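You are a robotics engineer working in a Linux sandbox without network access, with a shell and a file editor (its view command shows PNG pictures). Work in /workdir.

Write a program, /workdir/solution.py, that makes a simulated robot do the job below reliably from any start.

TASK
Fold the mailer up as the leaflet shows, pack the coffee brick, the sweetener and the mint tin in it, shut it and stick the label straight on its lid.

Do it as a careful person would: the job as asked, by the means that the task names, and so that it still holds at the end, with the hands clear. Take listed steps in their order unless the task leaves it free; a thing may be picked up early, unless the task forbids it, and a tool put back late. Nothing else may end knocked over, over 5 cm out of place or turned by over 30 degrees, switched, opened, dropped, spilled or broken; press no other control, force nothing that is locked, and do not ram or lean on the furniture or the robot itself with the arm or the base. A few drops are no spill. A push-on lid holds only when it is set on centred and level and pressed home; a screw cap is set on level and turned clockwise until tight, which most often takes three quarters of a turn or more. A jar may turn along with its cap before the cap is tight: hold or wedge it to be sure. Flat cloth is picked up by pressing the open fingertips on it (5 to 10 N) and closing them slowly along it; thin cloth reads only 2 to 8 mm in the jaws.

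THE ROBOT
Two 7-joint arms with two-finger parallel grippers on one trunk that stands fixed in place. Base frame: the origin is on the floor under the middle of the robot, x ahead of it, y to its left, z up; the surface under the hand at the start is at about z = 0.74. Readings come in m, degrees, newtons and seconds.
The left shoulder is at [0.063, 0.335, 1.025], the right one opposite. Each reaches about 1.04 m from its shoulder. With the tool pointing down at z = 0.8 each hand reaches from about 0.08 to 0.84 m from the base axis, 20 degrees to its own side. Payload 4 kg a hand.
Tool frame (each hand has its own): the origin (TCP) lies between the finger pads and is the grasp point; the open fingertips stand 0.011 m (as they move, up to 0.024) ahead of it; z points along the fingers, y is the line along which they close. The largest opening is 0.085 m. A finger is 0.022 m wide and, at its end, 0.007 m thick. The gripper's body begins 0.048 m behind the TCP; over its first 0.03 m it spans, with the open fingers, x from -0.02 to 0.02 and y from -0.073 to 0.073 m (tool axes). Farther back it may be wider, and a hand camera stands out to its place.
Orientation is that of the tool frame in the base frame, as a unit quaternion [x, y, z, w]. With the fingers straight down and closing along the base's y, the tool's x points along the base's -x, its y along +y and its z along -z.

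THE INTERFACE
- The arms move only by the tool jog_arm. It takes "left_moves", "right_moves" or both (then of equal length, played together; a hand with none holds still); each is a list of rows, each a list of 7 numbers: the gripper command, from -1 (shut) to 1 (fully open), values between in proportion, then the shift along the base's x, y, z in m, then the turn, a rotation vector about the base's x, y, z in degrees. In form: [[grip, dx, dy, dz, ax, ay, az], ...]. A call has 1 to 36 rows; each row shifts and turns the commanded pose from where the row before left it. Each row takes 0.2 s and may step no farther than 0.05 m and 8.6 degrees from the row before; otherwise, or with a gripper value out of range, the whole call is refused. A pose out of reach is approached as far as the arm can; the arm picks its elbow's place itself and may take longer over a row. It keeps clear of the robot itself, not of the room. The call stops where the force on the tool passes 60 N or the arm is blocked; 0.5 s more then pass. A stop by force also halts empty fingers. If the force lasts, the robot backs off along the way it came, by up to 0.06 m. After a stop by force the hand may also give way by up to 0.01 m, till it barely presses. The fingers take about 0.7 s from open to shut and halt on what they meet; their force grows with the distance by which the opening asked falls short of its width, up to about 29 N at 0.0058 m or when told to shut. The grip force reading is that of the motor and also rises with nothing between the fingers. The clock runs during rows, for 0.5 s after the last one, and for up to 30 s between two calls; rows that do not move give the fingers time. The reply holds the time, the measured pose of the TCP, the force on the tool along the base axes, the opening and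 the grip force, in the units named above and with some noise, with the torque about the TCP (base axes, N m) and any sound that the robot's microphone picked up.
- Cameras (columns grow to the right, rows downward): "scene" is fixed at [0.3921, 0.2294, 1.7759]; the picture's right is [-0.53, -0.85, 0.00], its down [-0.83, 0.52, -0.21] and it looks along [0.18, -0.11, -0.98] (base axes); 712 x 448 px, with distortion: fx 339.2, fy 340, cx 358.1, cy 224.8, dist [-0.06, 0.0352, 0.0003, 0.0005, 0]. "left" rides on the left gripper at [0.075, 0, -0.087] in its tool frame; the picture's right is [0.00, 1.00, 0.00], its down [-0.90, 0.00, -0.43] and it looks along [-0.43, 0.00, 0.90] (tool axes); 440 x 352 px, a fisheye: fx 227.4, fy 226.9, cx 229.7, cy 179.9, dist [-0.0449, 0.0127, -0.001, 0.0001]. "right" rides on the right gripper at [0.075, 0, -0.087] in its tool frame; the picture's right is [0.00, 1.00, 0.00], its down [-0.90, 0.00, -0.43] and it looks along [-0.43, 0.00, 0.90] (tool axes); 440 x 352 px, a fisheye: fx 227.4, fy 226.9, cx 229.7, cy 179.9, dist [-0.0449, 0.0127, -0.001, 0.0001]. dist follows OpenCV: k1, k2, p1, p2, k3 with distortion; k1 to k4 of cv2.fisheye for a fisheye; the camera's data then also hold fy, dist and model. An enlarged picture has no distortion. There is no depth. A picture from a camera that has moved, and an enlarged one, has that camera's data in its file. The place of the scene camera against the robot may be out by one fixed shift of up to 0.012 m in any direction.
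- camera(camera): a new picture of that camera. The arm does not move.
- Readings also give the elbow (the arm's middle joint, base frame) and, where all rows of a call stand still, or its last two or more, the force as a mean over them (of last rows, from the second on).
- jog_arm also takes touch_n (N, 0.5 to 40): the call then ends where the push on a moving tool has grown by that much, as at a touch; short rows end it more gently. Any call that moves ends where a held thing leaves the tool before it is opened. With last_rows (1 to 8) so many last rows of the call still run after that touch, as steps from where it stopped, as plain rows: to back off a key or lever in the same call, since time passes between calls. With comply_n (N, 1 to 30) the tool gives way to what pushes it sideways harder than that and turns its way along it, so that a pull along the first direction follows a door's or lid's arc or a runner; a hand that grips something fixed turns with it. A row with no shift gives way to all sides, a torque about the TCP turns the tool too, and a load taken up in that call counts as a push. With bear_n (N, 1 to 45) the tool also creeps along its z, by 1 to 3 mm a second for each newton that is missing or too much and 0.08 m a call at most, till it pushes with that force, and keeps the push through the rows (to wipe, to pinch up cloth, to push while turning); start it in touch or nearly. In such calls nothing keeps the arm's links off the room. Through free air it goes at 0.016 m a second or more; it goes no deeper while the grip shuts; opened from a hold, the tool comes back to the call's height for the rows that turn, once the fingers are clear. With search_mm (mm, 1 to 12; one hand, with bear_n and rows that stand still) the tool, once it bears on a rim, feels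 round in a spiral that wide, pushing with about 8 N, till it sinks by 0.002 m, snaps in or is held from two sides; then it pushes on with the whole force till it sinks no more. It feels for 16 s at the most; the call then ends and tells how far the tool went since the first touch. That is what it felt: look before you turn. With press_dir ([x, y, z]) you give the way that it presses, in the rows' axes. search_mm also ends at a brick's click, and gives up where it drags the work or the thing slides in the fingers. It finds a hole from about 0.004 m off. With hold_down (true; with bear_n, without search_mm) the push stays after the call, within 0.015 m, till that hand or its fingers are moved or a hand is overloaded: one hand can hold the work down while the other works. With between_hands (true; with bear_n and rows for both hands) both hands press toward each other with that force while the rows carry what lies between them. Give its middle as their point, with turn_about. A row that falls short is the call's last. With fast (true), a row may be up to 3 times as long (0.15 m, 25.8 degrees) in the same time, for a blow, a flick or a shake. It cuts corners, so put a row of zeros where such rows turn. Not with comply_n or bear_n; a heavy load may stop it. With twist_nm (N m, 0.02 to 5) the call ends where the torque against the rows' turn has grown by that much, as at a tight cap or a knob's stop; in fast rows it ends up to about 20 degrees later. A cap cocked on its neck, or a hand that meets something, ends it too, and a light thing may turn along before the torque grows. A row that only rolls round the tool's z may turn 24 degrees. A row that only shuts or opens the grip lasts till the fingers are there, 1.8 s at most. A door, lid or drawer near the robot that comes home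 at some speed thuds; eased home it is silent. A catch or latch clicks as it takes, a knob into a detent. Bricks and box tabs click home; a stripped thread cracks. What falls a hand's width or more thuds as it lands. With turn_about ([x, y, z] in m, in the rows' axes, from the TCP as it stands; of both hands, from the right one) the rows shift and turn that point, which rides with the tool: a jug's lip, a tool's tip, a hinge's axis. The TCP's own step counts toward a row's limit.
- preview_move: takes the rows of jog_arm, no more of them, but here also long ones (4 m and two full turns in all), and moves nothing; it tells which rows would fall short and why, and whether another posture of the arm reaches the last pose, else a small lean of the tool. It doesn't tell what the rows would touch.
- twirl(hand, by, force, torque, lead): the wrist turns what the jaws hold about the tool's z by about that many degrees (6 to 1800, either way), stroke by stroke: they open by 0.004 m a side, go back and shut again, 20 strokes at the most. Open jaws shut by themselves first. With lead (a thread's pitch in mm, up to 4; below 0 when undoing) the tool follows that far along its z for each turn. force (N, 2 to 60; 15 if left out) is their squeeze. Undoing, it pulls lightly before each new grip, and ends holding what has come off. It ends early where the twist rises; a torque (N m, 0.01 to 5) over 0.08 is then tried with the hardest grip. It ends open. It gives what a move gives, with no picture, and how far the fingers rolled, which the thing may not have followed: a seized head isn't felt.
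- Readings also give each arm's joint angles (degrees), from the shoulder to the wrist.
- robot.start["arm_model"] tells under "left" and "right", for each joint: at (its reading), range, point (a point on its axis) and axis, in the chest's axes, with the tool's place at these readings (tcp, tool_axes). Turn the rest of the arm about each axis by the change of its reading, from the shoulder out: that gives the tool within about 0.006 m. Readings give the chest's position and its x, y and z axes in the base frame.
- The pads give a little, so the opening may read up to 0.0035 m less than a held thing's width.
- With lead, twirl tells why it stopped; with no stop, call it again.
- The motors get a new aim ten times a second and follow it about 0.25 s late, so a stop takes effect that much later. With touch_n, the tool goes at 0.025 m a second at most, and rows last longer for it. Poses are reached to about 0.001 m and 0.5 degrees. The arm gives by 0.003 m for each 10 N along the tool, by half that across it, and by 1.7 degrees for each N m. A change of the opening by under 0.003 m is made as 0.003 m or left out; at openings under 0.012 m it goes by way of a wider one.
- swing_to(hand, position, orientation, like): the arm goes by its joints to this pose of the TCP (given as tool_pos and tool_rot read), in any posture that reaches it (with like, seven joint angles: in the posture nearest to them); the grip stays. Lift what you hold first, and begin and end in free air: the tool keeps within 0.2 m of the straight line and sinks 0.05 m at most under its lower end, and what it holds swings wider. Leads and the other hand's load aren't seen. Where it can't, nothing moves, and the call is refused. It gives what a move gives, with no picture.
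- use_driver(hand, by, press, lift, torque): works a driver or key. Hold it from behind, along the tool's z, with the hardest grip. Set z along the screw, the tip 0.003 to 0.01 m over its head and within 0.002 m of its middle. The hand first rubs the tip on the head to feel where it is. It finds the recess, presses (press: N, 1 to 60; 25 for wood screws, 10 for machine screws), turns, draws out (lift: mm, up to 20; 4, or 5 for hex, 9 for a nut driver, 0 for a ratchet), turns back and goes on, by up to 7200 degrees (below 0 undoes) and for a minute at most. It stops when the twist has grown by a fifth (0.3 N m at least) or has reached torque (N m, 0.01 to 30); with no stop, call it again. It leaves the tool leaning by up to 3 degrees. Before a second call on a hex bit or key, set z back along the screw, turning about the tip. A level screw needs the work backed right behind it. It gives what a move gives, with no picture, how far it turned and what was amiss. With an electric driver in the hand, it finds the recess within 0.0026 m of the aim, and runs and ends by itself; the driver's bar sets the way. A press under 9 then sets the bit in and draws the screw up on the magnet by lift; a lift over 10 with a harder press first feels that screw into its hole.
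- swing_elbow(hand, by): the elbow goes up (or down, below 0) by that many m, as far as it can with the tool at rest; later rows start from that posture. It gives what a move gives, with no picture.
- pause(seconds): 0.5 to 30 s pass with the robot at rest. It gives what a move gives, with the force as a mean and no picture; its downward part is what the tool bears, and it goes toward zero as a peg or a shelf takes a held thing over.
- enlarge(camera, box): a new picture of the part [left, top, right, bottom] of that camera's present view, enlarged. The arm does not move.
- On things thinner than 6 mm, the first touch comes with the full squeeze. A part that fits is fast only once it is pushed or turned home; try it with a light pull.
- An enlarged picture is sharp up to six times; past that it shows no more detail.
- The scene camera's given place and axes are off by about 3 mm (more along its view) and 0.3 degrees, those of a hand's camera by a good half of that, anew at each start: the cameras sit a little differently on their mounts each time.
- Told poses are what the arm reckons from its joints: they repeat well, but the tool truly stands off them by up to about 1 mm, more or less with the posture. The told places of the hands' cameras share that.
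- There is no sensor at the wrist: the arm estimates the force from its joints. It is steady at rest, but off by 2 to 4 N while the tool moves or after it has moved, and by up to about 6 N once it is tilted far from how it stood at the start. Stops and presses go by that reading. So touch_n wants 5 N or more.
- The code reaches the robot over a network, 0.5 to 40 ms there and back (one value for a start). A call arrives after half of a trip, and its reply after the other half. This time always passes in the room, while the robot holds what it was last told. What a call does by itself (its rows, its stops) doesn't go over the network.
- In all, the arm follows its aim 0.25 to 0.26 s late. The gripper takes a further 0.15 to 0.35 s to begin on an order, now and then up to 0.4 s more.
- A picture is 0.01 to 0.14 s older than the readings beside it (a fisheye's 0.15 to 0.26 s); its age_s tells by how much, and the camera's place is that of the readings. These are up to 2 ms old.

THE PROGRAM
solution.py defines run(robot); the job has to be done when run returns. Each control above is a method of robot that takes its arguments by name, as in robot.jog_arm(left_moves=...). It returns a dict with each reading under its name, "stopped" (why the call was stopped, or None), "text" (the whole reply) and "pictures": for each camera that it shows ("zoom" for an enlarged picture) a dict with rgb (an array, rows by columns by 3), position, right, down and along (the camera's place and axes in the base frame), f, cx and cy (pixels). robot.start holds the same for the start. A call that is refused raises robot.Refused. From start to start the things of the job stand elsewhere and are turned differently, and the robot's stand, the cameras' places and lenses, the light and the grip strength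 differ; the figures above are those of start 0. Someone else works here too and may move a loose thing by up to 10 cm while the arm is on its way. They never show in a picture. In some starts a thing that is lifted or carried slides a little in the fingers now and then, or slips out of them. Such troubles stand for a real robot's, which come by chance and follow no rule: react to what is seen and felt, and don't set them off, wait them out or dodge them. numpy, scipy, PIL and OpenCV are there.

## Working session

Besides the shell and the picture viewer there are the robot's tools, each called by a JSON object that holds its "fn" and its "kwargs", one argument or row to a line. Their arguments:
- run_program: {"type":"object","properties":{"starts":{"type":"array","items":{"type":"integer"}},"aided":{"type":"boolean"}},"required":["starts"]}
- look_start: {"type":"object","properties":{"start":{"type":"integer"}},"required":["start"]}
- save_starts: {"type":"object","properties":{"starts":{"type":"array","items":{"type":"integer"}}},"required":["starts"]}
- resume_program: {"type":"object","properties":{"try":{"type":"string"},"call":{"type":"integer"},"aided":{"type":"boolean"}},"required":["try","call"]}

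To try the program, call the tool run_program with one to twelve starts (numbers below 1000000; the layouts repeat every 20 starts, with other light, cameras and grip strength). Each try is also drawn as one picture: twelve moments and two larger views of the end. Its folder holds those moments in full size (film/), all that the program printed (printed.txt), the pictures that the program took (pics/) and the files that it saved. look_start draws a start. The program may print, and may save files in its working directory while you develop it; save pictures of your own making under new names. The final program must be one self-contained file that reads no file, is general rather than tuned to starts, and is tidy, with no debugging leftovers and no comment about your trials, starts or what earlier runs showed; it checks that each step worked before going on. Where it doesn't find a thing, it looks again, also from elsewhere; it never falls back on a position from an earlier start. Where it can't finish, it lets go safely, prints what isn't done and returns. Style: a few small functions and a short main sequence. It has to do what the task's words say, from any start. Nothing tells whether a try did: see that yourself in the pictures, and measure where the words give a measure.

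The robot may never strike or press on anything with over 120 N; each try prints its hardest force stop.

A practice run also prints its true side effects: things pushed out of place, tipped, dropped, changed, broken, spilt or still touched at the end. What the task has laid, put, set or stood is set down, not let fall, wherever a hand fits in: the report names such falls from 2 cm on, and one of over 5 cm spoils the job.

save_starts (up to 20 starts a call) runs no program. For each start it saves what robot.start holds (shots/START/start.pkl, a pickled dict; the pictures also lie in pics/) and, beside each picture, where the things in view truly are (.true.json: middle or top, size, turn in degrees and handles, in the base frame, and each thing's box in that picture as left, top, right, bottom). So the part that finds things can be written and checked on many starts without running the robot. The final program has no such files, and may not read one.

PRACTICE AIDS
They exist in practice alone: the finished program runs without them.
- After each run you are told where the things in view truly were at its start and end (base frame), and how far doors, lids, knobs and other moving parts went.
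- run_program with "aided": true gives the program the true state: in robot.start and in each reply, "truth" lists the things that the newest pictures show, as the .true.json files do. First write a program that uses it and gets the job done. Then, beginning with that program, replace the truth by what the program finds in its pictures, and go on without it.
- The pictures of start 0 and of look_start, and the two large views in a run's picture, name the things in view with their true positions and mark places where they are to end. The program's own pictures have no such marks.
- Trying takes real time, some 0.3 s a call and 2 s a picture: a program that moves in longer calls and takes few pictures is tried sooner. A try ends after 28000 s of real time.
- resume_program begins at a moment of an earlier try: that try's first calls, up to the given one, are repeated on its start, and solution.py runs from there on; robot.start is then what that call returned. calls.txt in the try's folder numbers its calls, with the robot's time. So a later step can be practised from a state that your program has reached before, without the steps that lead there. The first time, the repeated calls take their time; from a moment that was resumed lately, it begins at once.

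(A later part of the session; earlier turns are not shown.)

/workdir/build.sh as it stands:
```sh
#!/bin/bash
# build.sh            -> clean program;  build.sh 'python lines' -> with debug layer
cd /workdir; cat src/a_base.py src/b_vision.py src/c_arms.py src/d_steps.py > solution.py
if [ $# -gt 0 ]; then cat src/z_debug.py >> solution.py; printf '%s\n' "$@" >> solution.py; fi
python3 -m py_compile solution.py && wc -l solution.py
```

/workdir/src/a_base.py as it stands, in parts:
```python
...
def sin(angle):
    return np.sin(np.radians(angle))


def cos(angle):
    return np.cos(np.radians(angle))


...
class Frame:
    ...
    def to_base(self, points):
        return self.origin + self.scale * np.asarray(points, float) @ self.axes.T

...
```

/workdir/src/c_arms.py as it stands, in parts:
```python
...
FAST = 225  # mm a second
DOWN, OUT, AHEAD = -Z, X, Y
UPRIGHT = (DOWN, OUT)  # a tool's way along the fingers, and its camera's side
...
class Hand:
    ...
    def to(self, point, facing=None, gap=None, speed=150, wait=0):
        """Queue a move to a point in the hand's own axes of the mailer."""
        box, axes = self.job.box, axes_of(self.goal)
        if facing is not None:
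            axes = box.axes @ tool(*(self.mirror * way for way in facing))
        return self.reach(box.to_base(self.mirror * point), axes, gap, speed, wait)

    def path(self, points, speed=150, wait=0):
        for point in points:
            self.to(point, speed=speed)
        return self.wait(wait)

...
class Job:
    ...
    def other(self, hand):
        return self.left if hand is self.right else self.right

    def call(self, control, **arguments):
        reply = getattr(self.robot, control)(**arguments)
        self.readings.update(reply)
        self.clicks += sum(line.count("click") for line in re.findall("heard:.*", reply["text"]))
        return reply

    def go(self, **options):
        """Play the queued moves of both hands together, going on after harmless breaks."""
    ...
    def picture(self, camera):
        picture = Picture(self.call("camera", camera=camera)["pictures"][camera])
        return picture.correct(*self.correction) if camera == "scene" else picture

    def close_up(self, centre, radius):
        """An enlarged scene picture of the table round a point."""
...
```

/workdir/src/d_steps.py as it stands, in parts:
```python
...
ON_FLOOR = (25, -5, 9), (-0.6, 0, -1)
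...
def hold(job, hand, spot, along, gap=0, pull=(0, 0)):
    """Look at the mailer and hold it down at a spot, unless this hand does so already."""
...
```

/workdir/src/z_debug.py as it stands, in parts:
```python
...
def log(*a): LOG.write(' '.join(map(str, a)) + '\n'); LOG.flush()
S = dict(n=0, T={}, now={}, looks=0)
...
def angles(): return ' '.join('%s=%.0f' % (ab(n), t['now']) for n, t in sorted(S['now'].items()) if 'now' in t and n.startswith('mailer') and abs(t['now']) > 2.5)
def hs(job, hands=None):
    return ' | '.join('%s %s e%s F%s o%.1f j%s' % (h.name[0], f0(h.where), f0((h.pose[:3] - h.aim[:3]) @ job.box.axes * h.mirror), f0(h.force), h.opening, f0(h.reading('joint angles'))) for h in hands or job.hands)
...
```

```bash
cd /workdir && cat > /tmp/x.py <<'EOF'
RESUME,FIRST,LAST='/workdir/runs/086_start58/state%02d.pkl',8,7
def EXTRA(job):
    hand=job.right
    def facing(end, angle):
        return (-np.interp(angle,(90,135),(0.75,0.55)), np.interp(angle,(20,70),(0,0.35)), -1), OUT
    def sweep(end, angles, speed):
        for angle in angles:
            off = 11 + 4 * sin(angle)
            x, y = 100 + 50 * cos(angle) + off * sin(angle), 69 - 50 * sin(angle) + off * cos(angle)
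            hand.to((x, end * y, 14), facing(end, angle), speed=speed)
    hand.to((230, -30, 130), UPRIGHT, 0, FAST)
    job.go()
    for h in job.hands:
        for by in (0.3,0.3):
            t=job.readings['clock']
            try:
                r=job.call('swing_elbow',hand=h.name,by=by); log('elbow',r['clock']-t,r['text'][:150].replace('\n',' | '),hs(job,[h]))
            except job.robot.Refused as e: log('refused',e)
    hold(job, job.other(hand), *ON_FLOOR)
    end=1
    hand.to((200, end * 30, 110), facing(end, 0))
    hand.path([(190, end * 130, 110), (145, end * 130, 14)])
    job.go()
    for a in (-20,0,15,30,45,60,75,90,110,135,162,90):
        sweep(1,(a,),85)
        try: job.go()
        except Blocked as e: log('BLOCKED',e); a=999
        S['now']={}
        job.close_up(job.box.to_base((80,40,100)),130); job.picture('left')
        log(a,hs(job),angles(),'rlw',S['now'].get('mailer right lid wing',{}).get('now'))
        if a==999: break
EOF
./build.sh "$(cat /tmp/x.py)"
```

```text
1558 solution.py
```

{"fn": "resume_program", "kwargs": {
  "try": "086_start58",
  "call": 82,
  "aided": true
}}

```text
start 58: the program ran to its end; ended at 180 s after 49 calls; force stops 0; side effects: parcel is still touched; parcel right back ear is still touched; picture: runs/090_start58/film.png
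truly, at the start (base frame, m): mailer middle [0.441, -0.119, 0.741], turned -77.0 degrees; coffee brick middle [0.401, 0.195, 0.751], turned -144.0 degrees; mailer inside top [0.445, -0.118, 0.743], turned -77.0 degrees; sweetener middle [0.546, 0.201, 0.75], turned 81.0 degrees; mint tin middle [0.795, 0.146, 0.75], turned -99.0 degrees; label middle [0.506, -0.435, 0.815], turned -91.0 degrees; mailer left back ear middle [0.508, 0.031, 0.741], turned to 0.0 degrees (shut 90.0, open 0.0); mailer left lid wing middle [0.61, 0.043, 0.741], turned to 0.0 degrees (shut 90.0, open 0.0); mailer left inner wall middle [0.392, 0.088, 0.741], turned to 0.0 degrees (shut 90.0, open 0.0); mailer left wall top middle [0.4, 0.052, 0.741], turned to 0.0 degrees (shut 90.0, open 0.0); mailer left outer wall middle [0.409, 0.015, 0.741], turned to 0.0 degrees (shut 90.0, open 0.0); mailer right outer wall middle [0.474, -0.253, 0.741], turned to 0.0 degrees (shut 90.0, open 0.0); mailer right wall top middle [0.482, -0.29, 0.741], turned to 0.0 degrees (shut 90.0, open 0.0); mailer back wall middle [0.54, -0.095, 0.741], turned to -0.0 degrees (shut 90.0, open 0.0); mailer right back ear middle [0.569, -0.222, 0.741], turned to 0.0 degrees (shut 90.0, open 0.0); mailer lid middle [0.636, -0.072, 0.741], turned to -0.0 degrees (shut 90.0, open 0.0)
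truly, at the end (base frame, m): mailer middle [0.5, -0.056, 0.741], turned -90.0 degrees; coffee brick middle [0.404, 0.203, 0.751], turned -146.0 degrees; mailer inside top [0.504, -0.056, 0.743], turned -90.0 degrees; sweetener middle [0.57, 0.231, 0.75], turned 91.0 degrees; mint tin middle [0.795, 0.146, 0.75], turned -99.0 degrees; label middle [0.506, -0.435, 0.815], turned -91.0 degrees; mailer right outer wall middle [0.5, -0.194, 0.742], turned to 0.1 degrees (shut 90.0, open 0.0); mailer right back ear middle [0.543, -0.158, 0.779], turned to 85.7 degrees (shut 90.0, open 0.0); mailer right wall top middle [0.5, -0.232, 0.742], turned to 0.0 degrees (shut 90.0, open 0.0); mailer front wall middle [0.432, -0.056, 0.776], turned to 87.5 degrees (shut 90.0, open 0.0); mailer back wall middle [0.573, -0.056, 0.776], turned to 79.8 degrees (shut 90.0, open 0.0); mailer right inner wall middle [0.5, -0.269, 0.742], turned to -0.1 degrees (shut 90.0, open 0.0); mailer right front ear middle [0.419, -0.183, 0.774], turned to -27.0 degrees (shut 90.0, open 0.0); mailer left outer wall middle [0.501, 0.082, 0.742], turned to 0.1 degrees (shut 90.0, open 0.0); mailer left front ear middle [0.419, 0.071, 0.774], turned to -27.0 degrees (shut 90.0, open 0.0); mailer left back ear middle [0.587, 0.07, 0.772], turned to -27.3 degrees (shut 90.0, open 0.0)
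truly, parts that move: mailer left back ear turns from 90 (shut) to 0 (open) degrees: 0 at the start, -27.3 to 0 on the way, -27.3 at the end; mailer left lid wing turns from 90 (shut) to 0 (open) degrees: 0 at the start, 0 to 0.2 on the way, 0.2 at the end; mailer left inner wall turns from 90 (shut) to 0 (open) degrees: 0 at the start, 0 to 0 on the way, 0 at the end; mailer left wall top turns from 90 (shut) to 0 (open) degrees: 0 at the start, -0.5 to 0 on the way, -0.5 at the end; mailer left outer wall turns from 90 (shut) to 0 (open) degrees: 0 at the start, 0 to 0.1 on the way, 0.1 at the end; mailer right outer wall turns from 90 (shut) to 0 (open) degrees: 0 at the start, 0 to 0.1 on the way, 0.1 at the end; mailer right wall top turns from 90 (shut) to 0 (open) degrees: 0 at the start, 0 to 0 on the way, 0 at the end; mailer back wall turns from 90 (shut) to 0 (open) degrees: -0 at the start, -0 to 87 on the way, 79.8 at the end
```

```bash
cd /workdir; grep -v '^    \.' runs/089_start58/log.txt | sed -E 's/lbe=[-0-9]+ //; s/lfe=[-0-9]+ //; s/o0.0 //g' | cut -c1-290; ls runs/089_start58/pics | grep zoom.png | tr '\n' ' '
```

```text
grep: runs/089_start58/log.txt: No such file or directory
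ls: cannot access 'runs/089_start58/pics': No such file or directory
```

```bash
cd /workdir; grep -v '^    \.' runs/090_start58/log.txt | cut -c1-290 | head -80
```

```text
   TEXT #84 left hand SHORT: row 1
elbow 0.8000000000000114 clock: 156.9 | left_tool_pos: [0.4331, -0.0104, 0.8936] | left_tool_rot: [0.706, 0.708, 0.001, -0.001] | left_contact_force: [0.3, -0.6, 1.9] | left_wrist_tor l 45,-67,130 e-0,-0,0 F-1,0,2 o60.1 j51,35,14,88,-9,58,-125
   TEXT #85 left hand SHORT: row 1
elbow 0.799999999999983 clock: 157.7 | left_tool_pos: [0.4331, -0.0104, 0.8936] | left_tool_rot: [0.706, 0.708, 0.001, -0.001] | left_contact_force: [0.4, -0.4, 2.0] | left_wrist_tor l 45,-67,130 e-0,-0,0 F-0,0,2 o60.1 j51,35,14,88,-9,58,-125
   TEXT #86 right hand SHORT: row 1
elbow 0.8000000000000114 clock: 158.5 | left_tool_pos: [0.4331, -0.0104, 0.8937] | left_tool_rot: [0.706, 0.708, 0.001, -0.001] | left_contact_force: [0.3, -0.5, 1.9] | left_wrist_tor r 230,-29,129 e-0,1,-1 F2,1,0 o0.0 j-3,25,-12,106,6,49,-102
   TEXT #87 right hand SHORT: row 1
elbow 0.8000000000000114 clock: 159.3 | left_tool_pos: [0.4331, -0.0104, 0.8936] | left_tool_rot: [0.706, 0.708, 0.001, -0.001] | left_contact_force: [0.4, -0.5, 2.0] | left_wrist_tor r 230,-29,129 e-0,1,-1 F2,1,0 o0.0 j-3,25,-12,106,6,49,-102
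   MOVED sweetener 546,201,750 -> 570,231,750 91.0 0
  look1 #91 t=161 499,-56,-90 err -1.3,0.1,-0.2 q=0.50 bw=84 fw=88 lbe=-27 lfe=-27 tf=23
-20 l 25,-6,9 e-4,4,17 F-0,0,27 o0.0 j9,51,-23,102,-36,20,-78 | r 145,95,14 e1,0,0 F3,2,0 o0.0 j-24,59,-28,86,-19,44,-68 bw=84 fw=88 lbe=-27 lfe=-27 rbe=-6 rlw 0.1
0 l 25,-6,9 e-4,4,17 F0,0,27 o0.0 j9,51,-23,102,-36,20,-78 | r 149,81,14 e-1,1,-0 F1,2,-0 o0.0 j-25,58,-28,90,-19,43,-67 bw=84 fw=88 lbe=-27 lfe=-27 rbe=6 rlw 0.1
15 l 25,-6,9 e-4,4,17 F0,0,27 o0.0 j9,51,-23,102,-36,20,-78 | r 152,68,14 e0,1,-0 F2,1,0 o0.0 j-26,57,-29,92,-20,41,-66 bw=84 fw=88 lbe=-27 lfe=-27 rbe=18 rlw 0.1
30 l 25,-6,9 e-4,4,17 F-0,0,28 o0.0 j9,51,-23,102,-36,20,-78 | r 150,55,14 e0,-0,-0 F2,2,-1 o0.0 j-29,56,-32,99,-20,34,-62 bw=85 fw=88 lbe=-27 lfe=-27 rbe=31 rlw 0.1
45 l 25,-6,9 e-4,4,17 F0,0,28 o0.0 j9,51,-23,102,-36,20,-78 | r 145,44,14 e0,1,-0 F2,2,-0 o0.0 j-32,56,-36,107,-22,24,-56 bw=86 fw=88 lfe=-27 rbe=43 rfe=-27 rlw 0.1
60 l 25,-6,9 e-4,4,17 F-0,1,27 o0.0 j9,51,-23,102,-36,20,-78 | r 137,33,14 e-0,-0,-0 F2,1,-0 o0.0 j-36,57,-42,114,-22,12,-52 bw=87 fw=88 lfe=-27 rbe=58 rfe=-27 rlw 0.1
75 l 25,-6,9 e-4,4,17 F-0,0,27 o0.0 j9,51,-23,102,-36,20,-78 | r 128,26,14 e1,1,-0 F2,2,1 o0.0 j-38,58,-45,119,-22,3,-50 bw=86 fw=88 lfe=-27 rbe=71 rfe=-27 rlw 0.1
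90 l 25,-6,9 e-4,4,17 F-0,0,27 o0.0 j9,51,-23,102,-36,20,-78 | r 115,19,14 e-0,-0,-0 F3,-0,0 o0.0 j-36,58,-46,120,-22,1,-50 bw=86 fw=88 lfe=-27 rbe=86 rfe=-27 rlw 0.1
110 l 25,-6,9 e-4,4,17 F-0,0,27 o0.0 j9,51,-23,102,-36,20,-78 | r 96,17,14 e-0,0,-0 F2,-1,1 o0.0 j-31,56,-45,122,-25,-4,-52 bw=85 fw=88 lfe=-27 rbe=106 rfe=-27 rlw 0.1
135 l 25,-6,9 e-4,4,17 F-0,0,27 o0.0 j9,51,-23,102,-36,20,-78 | r 75,24,14 e0,0,-0 F2,1,0 o0.0 j-21,51,-40,121,-30,-6,-56 bw=84 fw=88 lbe=-27 lfe=-27 rbe=131 rfe=-27 rlw 0.1
162 l 25,-6,9 e-4,4,17 F-0,0,27 o0.0 j9,51,-23,102,-36,20,-78 | r 56,43,14 e-1,1,0 F1,0,1 o0.0 j-16,51,-37,117,-32,-4,-57 bw=80 fw=88 lbe=-27 lfe=-27 rbe=156 rfe=-27 rlw 0.1
90 l 25,-6,9 e-4,4,17 F0,0,27 o0.0 j9,51,-23,102,-36,20,-78 | r 115,20,14 e0,1,-0 F2,2,0 o0.0 j-37,58,-46,121,-23,0,-49 bw=80 fw=88 lbe=-27 lfe=-27 rbe=86 rfe=-27 rlw None
END t=180
```

```bash
cd /workdir; cat src/a_base.py; cat src/c_arms.py
```

```text
"""Fold a mailer, pack three goods in it, shut it and stick a label on its lid.

Lengths are in mm and heights are over the table. The mailer's frame has its origin in the middle
of the floor, x to the right and y toward the lid. A hand's moves are written for the right hand
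and mirrored for the left one, so a positive x is always that hand's own side.
"""
import contextlib
import itertools
import re
import time

import cv2
import numpy as np
from scipy import ndimage
from scipy.spatial.transform import Rotation

TABLE = np.array([0.0, 0.0, 740.0])
X, Y, Z = np.eye(3)
SQUARE = -90.0  # yaw of a mailer whose front wall faces the robot
TRIES = 3


class Unfinished(Exception):
    """The job cannot go on."""


class Blocked(Exception):
    """A move was stopped by something in its way."""


# ---------------------------------------------------------------- geometry

def sin(angle):
    return np.sin(np.radians(angle))


def cos(angle):
    return np.cos(np.radians(angle))


def wrap(angle):
    return (angle + 180) % 360 - 180


def bearing(vector):
    return np.degrees(np.arctan2(vector[1], vector[0]))


def unit(vector):
    return np.asarray(vector, float) / np.linalg.norm(vector)


def turn(rotation_vector):
    return Rotation.from_rotvec(rotation_vector, degrees=True).as_matrix()


def tool(along, camera):
    """Tool axes with the fingers pointing along one way and the camera on the given side."""
    z = unit(along)
    x = unit(camera - z * np.dot(camera, z))
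    return np.column_stack([x, np.cross(z, x), z])


def grid(xs, ys, z=0.0):
    return np.stack(np.meshgrid(xs, ys, [z], indexing="ij"), -1)[:, :, 0].astype(float)


class Frame:
    """A place and a turn on the table."""

    def __init__(self, x, y, yaw, scale=1.0):
        self.x, self.y, self.yaw, self.scale = x, y, yaw, scale
        self.origin = np.array([x, y, 0.0])
        self.axes = turn(Z * yaw)

    def to_base(self, points):
        return self.origin + self.scale * np.asarray(points, float) @ self.axes.T

    def from_base(self, points):
        return (np.asarray(points, float) - self.origin) @ self.axes / self.scale


# ---------------------------------------------------------------- arms

TIP = 23.5  # from the TCP to the shut fingertips
ROW_TIME, MAX_ROWS, ROW_TURN = 0.2, 36, 8.4
FAST = 225  # mm a second
DOWN, OUT, AHEAD = -Z, X, Y
UPRIGHT = (DOWN, OUT)  # a tool's way along the fingers, and its camera's side
PARK = np.array([400.0, -380.0, 270.0])


def pose_of(tip, axes):
    """A pose as tip, tilt from straight down and the camera's bearing: fit to interpolate."""
    axis = np.cross(DOWN, axes[:, 2]) + 1e-12
    tilt = unit(axis) * np.degrees(np.arctan2(np.linalg.norm(axis), -axes[2, 2]))
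    return np.array([*tip, *tilt, bearing(turn(-tilt) @ axes[:, 0])])


def axes_of(pose):
    return turn(pose[3:6]) @ tool(DOWN, np.array([cos(pose[6]), sin(pose[6]), 0]))


def tcp_of(pose):
    """The TCP in the base frame, in metres."""
    return (pose[:3] + TABLE - TIP * axes_of(pose)[:, 2]) / 1000


class Hand:
    """One hand: what it reads, where it is told to be, and the poses that it has yet to pass."""

    def __init__(self, job, name, side):
        self.job, self.name, self.side = job, name, side
        self.mirror = np.array([side, 1.0, 1.0])
        self.shoulder = np.array([63.0, -335.0 * side, 285.0])
        self.gap, self.holds, self.queue, self.aim = self.opening, None, [], None
        self.sync()

    def reading(self, key):
        return np.array(self.job.readings[f"{self.name}_{key}"], float)

    @property
    def opening(self):
        return 1000 * float(self.reading("opening"))

    @property
    def force(self):
        """The force on the tool along the hand's own axes of the mailer."""
        return self.reading("contact_force") @ self.job.box.axes * self.mirror

    @property
    def pose(self):
        axes = Rotation.from_quat(self.reading("tool_rot")).as_matrix()
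        return pose_of(1000 * self.reading("tool_pos") - TABLE + TIP * axes[:, 2], axes)

    @property
    def where(self):
        return self.job.box.from_base(self.pose[:3]) * self.mirror

    @property
    def goal(self):
        return self.queue[-1][0] if self.queue else self.aim

    def wrist(self, pose):
        """The wrist as seen from the shoulder."""
        return pose[:3] - 334 * axes_of(pose)[:, 2] - self.shoulder

    def forearm(self):
        """Points along the arm from the elbow to the gripper's body."""
        pose, elbow = self.pose, 1000 * self.reading("elbow") - TABLE
        wrist, body = (pose[:3] - back * axes_of(pose)[:, 2] for back in (334, 150))
        return np.vstack([np.linspace(elbow, wrist, 12), np.linspace(wrist, body, 8)])

    def roll(self, pose):
        """How far the last joint has to be from the middle of its range."""
        return wrap(pose[6] - bearing(self.wrist(pose)))

    def leaning(self, tip):
        """The way for the fingers to point: down, and outward as far as the arm's length asks."""
        out = (tip - self.shoulder) * (1, 1, 0)
        return DOWN + unit(out) * np.clip((np.hypot(np.linalg.norm(out), tip[2] + 49) - 705) / 250, 0, 0.5)

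    def sync(self):
        """Take the measured pose as the one that the next rows start from."""
        pose = self.pose
        wound = bearing(self.wrist(pose)) + self.side * self.reading("joint angles")[6]
        pose[6] = wound + wrap(pose[6] - wound)
        self.aim = pose

    def steps(self, start, end, speed):
        turning = np.linalg.norm(end[3:6] - start[3:6]) + abs(end[6] - start[6])
        count = max(1, np.linalg.norm(end[:3] - start[:3]) / (speed * ROW_TIME), turning / ROW_TURN)
        return list(np.linspace(start, end, int(np.ceil(count - 1e-6)) + 1)[1:])

    def reach(self, tip, axes, gap=None, speed=150, wait=0):
        """Queue a move to a pose in the base frame, rolling the way that the last joint allows."""
        start, end = self.goal, pose_of(tip, axes)
        if abs(wrap(end[6] - start[6])) < 45:
            end[6] = start[6] + wrap(end[6] - start[6])
        else:
            end[6] = bearing(self.wrist(end)) + self.roll(end)
        self.gap = self.gap if gap is None else gap
        self.queue += [(pose, self.gap) for pose in self.steps(start, end, speed) + [end] * wait]
        return self

    def to(self, point, facing=None, gap=None, speed=150, wait=0):
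        """Queue a move to a point in the hand's own axes of the mailer."""
        box, axes = self.job.box, axes_of(self.goal)
        if facing is not None:
            axes = box.axes @ tool(*(self.mirror * way for way in facing))
        return self.reach(box.to_base(self.mirror * point), axes, gap, speed, wait)

    def path(self, points, speed=150, wait=0):
        for point in points:
            self.to(point, speed=speed)
        return self.wait(wait)

    def wait(self, rows):
        self.queue += [(self.goal, self.gap)] * rows
        return self

    def grip(self, gap, wait=2):
        self.gap = gap
        return self.wait(1 + wait)

    def rise(self, height, speed=150):
        """Queue a move straight up to at least this height."""
        x, y, z = self.goal[:3]
        return self.reach((x, y, max(z, height)), axes_of(self.goal), speed=speed)

    def release(self):
        """Queue taking the hand off what it holds down."""
        if self.holds is not None:
            self.holds = None
            self.reach(self.pose[:3] + 2 * Z, axes_of(self.aim), speed=80).rise(120)
        return self

    def give_way(self, other):
        """Queue waiting till the other hand has left the mailer."""
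        over = [np.linalg.norm((pose[:3] - self.job.box.origin)[:2]) < 130 for pose, _ in other.queue]
        return self.wait(sum(over) - len(self.queue))

    def park(self):
        """Queue going to the side, out of the scene camera's view of the work."""
        self.release().rise(150)
        return self.reach(PARK * (1, self.side, 1), tool(DOWN, -self.side * Y), speed=FAST)

    def rows(self, count):
        """The next queued poses as rows of jog_arm; a hand that runs out stands still."""
        self.wait(count - len(self.queue))
        poses, rows = [self.aim] + [pose for pose, _ in self.queue], []
        for last, pose, (_, gap) in zip(poses, poses[1:count + 1], self.queue):
            spin = Rotation.from_matrix(axes_of(pose) @ axes_of(last).T).as_rotvec(degrees=True)
            row = [np.clip(gap / 42.5 - 1, -1, 1), *(tcp_of(pose) - tcp_of(last)), *spin]
            rows.append([round(float(value), 7) for value in row])
        return rows

    def resume(self, done):
        """After a call that ended early, queue the rest of the way from where the hand stands."""
        rest = self.queue[done:]
        self.sync()
        self.queue = [(step, gap) for pose, gap in rest[:1] for step in self.steps(self.aim, pose, FAST)]
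        self.queue += rest[1:]

    def swing(self, tip, axes, like=None):
        """Go to a pose by the joints, which may change the arm's posture."""
        pose = pose_of(tip, axes)
        if like is None:
            like = [self.side * bearing(self.wrist(pose)), 40, 0, 85, 0, 55, self.side * self.roll(pose)]
        self.job.go()
        try:
            reply = self.job.call("swing_to", hand=self.name, position=tcp_of(pose).tolist(),
                                  orientation=Rotation.from_matrix(axes).as_quat().tolist(),
                                  like=[float(angle) for angle in like])
        except self.job.robot.Refused as refusal:
            raise Blocked(str(refusal)) from refusal
        self.sync()
        if reply["stopped"]:
            raise Blocked(reply["stopped"])

    def settle(self):
        """Make sure that a free hand stands where it was told to, with its wrist the right way over."""
        aim, pose = self.aim, self.pose
        off = np.linalg.norm(pose[:3] - aim[:3])
        askew = np.degrees(Rotation.from_matrix(axes_of(pose) @ axes_of(aim).T).magnitude())
        if off > 2 or askew > 1.5:
            self.sync()
        if off > 30 or askew > 8 or self.reading("joint angles")[5] < 0:
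            parked = self.park().goal
            self.swing(parked[:3], axes_of(parked))
            self.reach((*aim[:2], max(150, aim[2])), axes_of(aim), speed=FAST).reach(aim[:3], axes_of(aim))
            self.job.go()


class Job:
    """The robot and what it knows of the table."""

    def __init__(self, robot):
        self.robot, self.readings = robot, dict(robot.start)
        self.scene = Picture(robot.start["pictures"]["scene"])
        self.correction = (Frame(0, 0, 0), Frame(0, 0, 0))  # of the scene camera's place
        self.box, self.edges, self.goods, self.packed = Frame(0, 0, SQUARE), BLANK, {}, {}
        self.label = self.near = self.far = None
        self.pictures, self.clicks, self.calibrated, self.walls = [], 0, False, set()
        self.left, self.right = self.hands = Hand(self, "left", -1), Hand(self, "right", 1)

    def other(self, hand):
        return self.left if hand is self.right else self.right

    def call(self, control, **arguments):
        reply = getattr(self.robot, control)(**arguments)
        self.readings.update(reply)
        self.clicks += sum(line.count("click") for line in re.findall("heard:.*", reply["text"]))
        return reply

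    def go(self, **options):
        """Play the queued moves of both hands together, going on after harmless breaks."""
        breaks = 0
        while hands := [hand for hand in self.hands if hand.queue]:
            count = min(MAX_ROWS, max(len(hand.queue) for hand in hands))
            moves = {f"{hand.name}_moves": hand.rows(count) for hand in hands}
            reply = self.call("jog_arm", **moves, **options)
            let_go = re.search(r"row (\d+).*left the tool", reply["stopped"] or "")
            short = re.search(r"out of reach.*?row (\d+)", reply["text"])
            breaks += bool(let_go or short)
            if reply["stopped"] and not let_go or breaks > 8:
                for hand in self.hands:
                    hand.resume(len(hand.queue))
                raise Blocked(reply["stopped"] or "out of reach")
            for hand in hands:
                if let_go or short:
                    hand.resume(int(let_go.group(1)) - 1 if let_go else int(short.group(1)))
                else:
                    hand.aim, hand.queue = hand.queue[count - 1][0], hand.queue[count:]
            for hand in self.hands:
                if hand.holds and hand.force[2] < 10 and not hand.queue:
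                    if not (let_go or short):
                        raise Blocked("the hold on the mailer is lost")
                    hand.wait(1).resume(0)

    def bear(self, hand, newtons, way):
        """Play a hand's queued moves while it pushes along a way of its own axes."""
        self.go(bear_n=newtons, press_dir=(self.box.axes @ (hand.mirror * way)).tolist())
        hand.sync()

    def stand(self):
        """Finish the queued moves and let the cameras catch up."""
        self.go()
        for hand in self.hands:
            if hand.holds is None:
                hand.settle()
        time.sleep(0.25)

    def picture(self, camera):
        picture = Picture(self.call("camera", camera=camera)["pictures"][camera])
        return picture.correct(*self.correction) if camera == "scene" else picture

    def close_up(self, centre, radius):
        """An enlarged scene picture of the table round a point."""
        u, v = self.scene.pixels(np.asarray(centre) + grid((-radius, radius), (-radius, radius)))
        height, width = self.scene.layers["light"].shape
        box = np.clip([u.min(), v.min(), u.max(), v.max()], 0, [width, height, width, height])
        reply = self.call("enlarge", camera="scene", box=[int(edge) for edge in box])
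        picture = Picture(reply["pictures"]["zoom"]).correct(*self.correction)
        for hand in self.hands:
            picture.hide(hand.forearm(), 65)
        return picture

    def glance(self):
        """Take a picture of the mailer with each camera."""
        self.stand()
        self.pictures = [self.close_up(self.box.to_base((0, 60, 0)), 260),
                         self.picture("left"), self.picture("right")]

    def look(self, *more_edges):
        """Find the mailer again; False if it has moved. One that is held and hidden has not."""
        self.glance()
        edges, held = np.vstack([self.edges, *more_edges]), any(hand.holds for hand in self.hands)
        box, support = fit_edges(self.pictures, "card", edges, self.box)
        if support < SURE and not held:
            rough = search_card(self.picture("scene"), edges, self.box, 120, 24)
            box, support = max((box, support), fit_edges(self.pictures, "card", edges, rough),
                               key=lambda fit: fit[1])
        if support < SURE / 2:
            if held:
                return True
            raise Blocked("the mailer does not show")
        moved = np.linalg.norm(box.origin - self.box.origin) > 25
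        self.box = box
        return not moved

    def sees_past(self, *points):
        """Whether the last look showed the table through these points, or at least no card."""
        values = [picture.sample("card", self.box.to_base(points)) for picture in self.pictures]
        return (any(np.mean(seen < BLUE) >= 0.5 for seen in values)
                or not any(np.mean(seen > BROWN) >= 0.5 for seen in values))

    def withdraw(self):
        """Let go of the card, lift the hands off the work, the holding one last, and park them."""
        order = sorted(self.hands, key=lambda hand: hand.holds is not None)
        for hand in order:
            hand.queue, hand.holds = [], None
        for hand in order:
            if hand.opening > 1.2:
                hand.grip(max(70, hand.opening))
            hand.rise(290, speed=100)
            self.go()
        for hand in self.hands:
            hand.park()
        self.stand()
```

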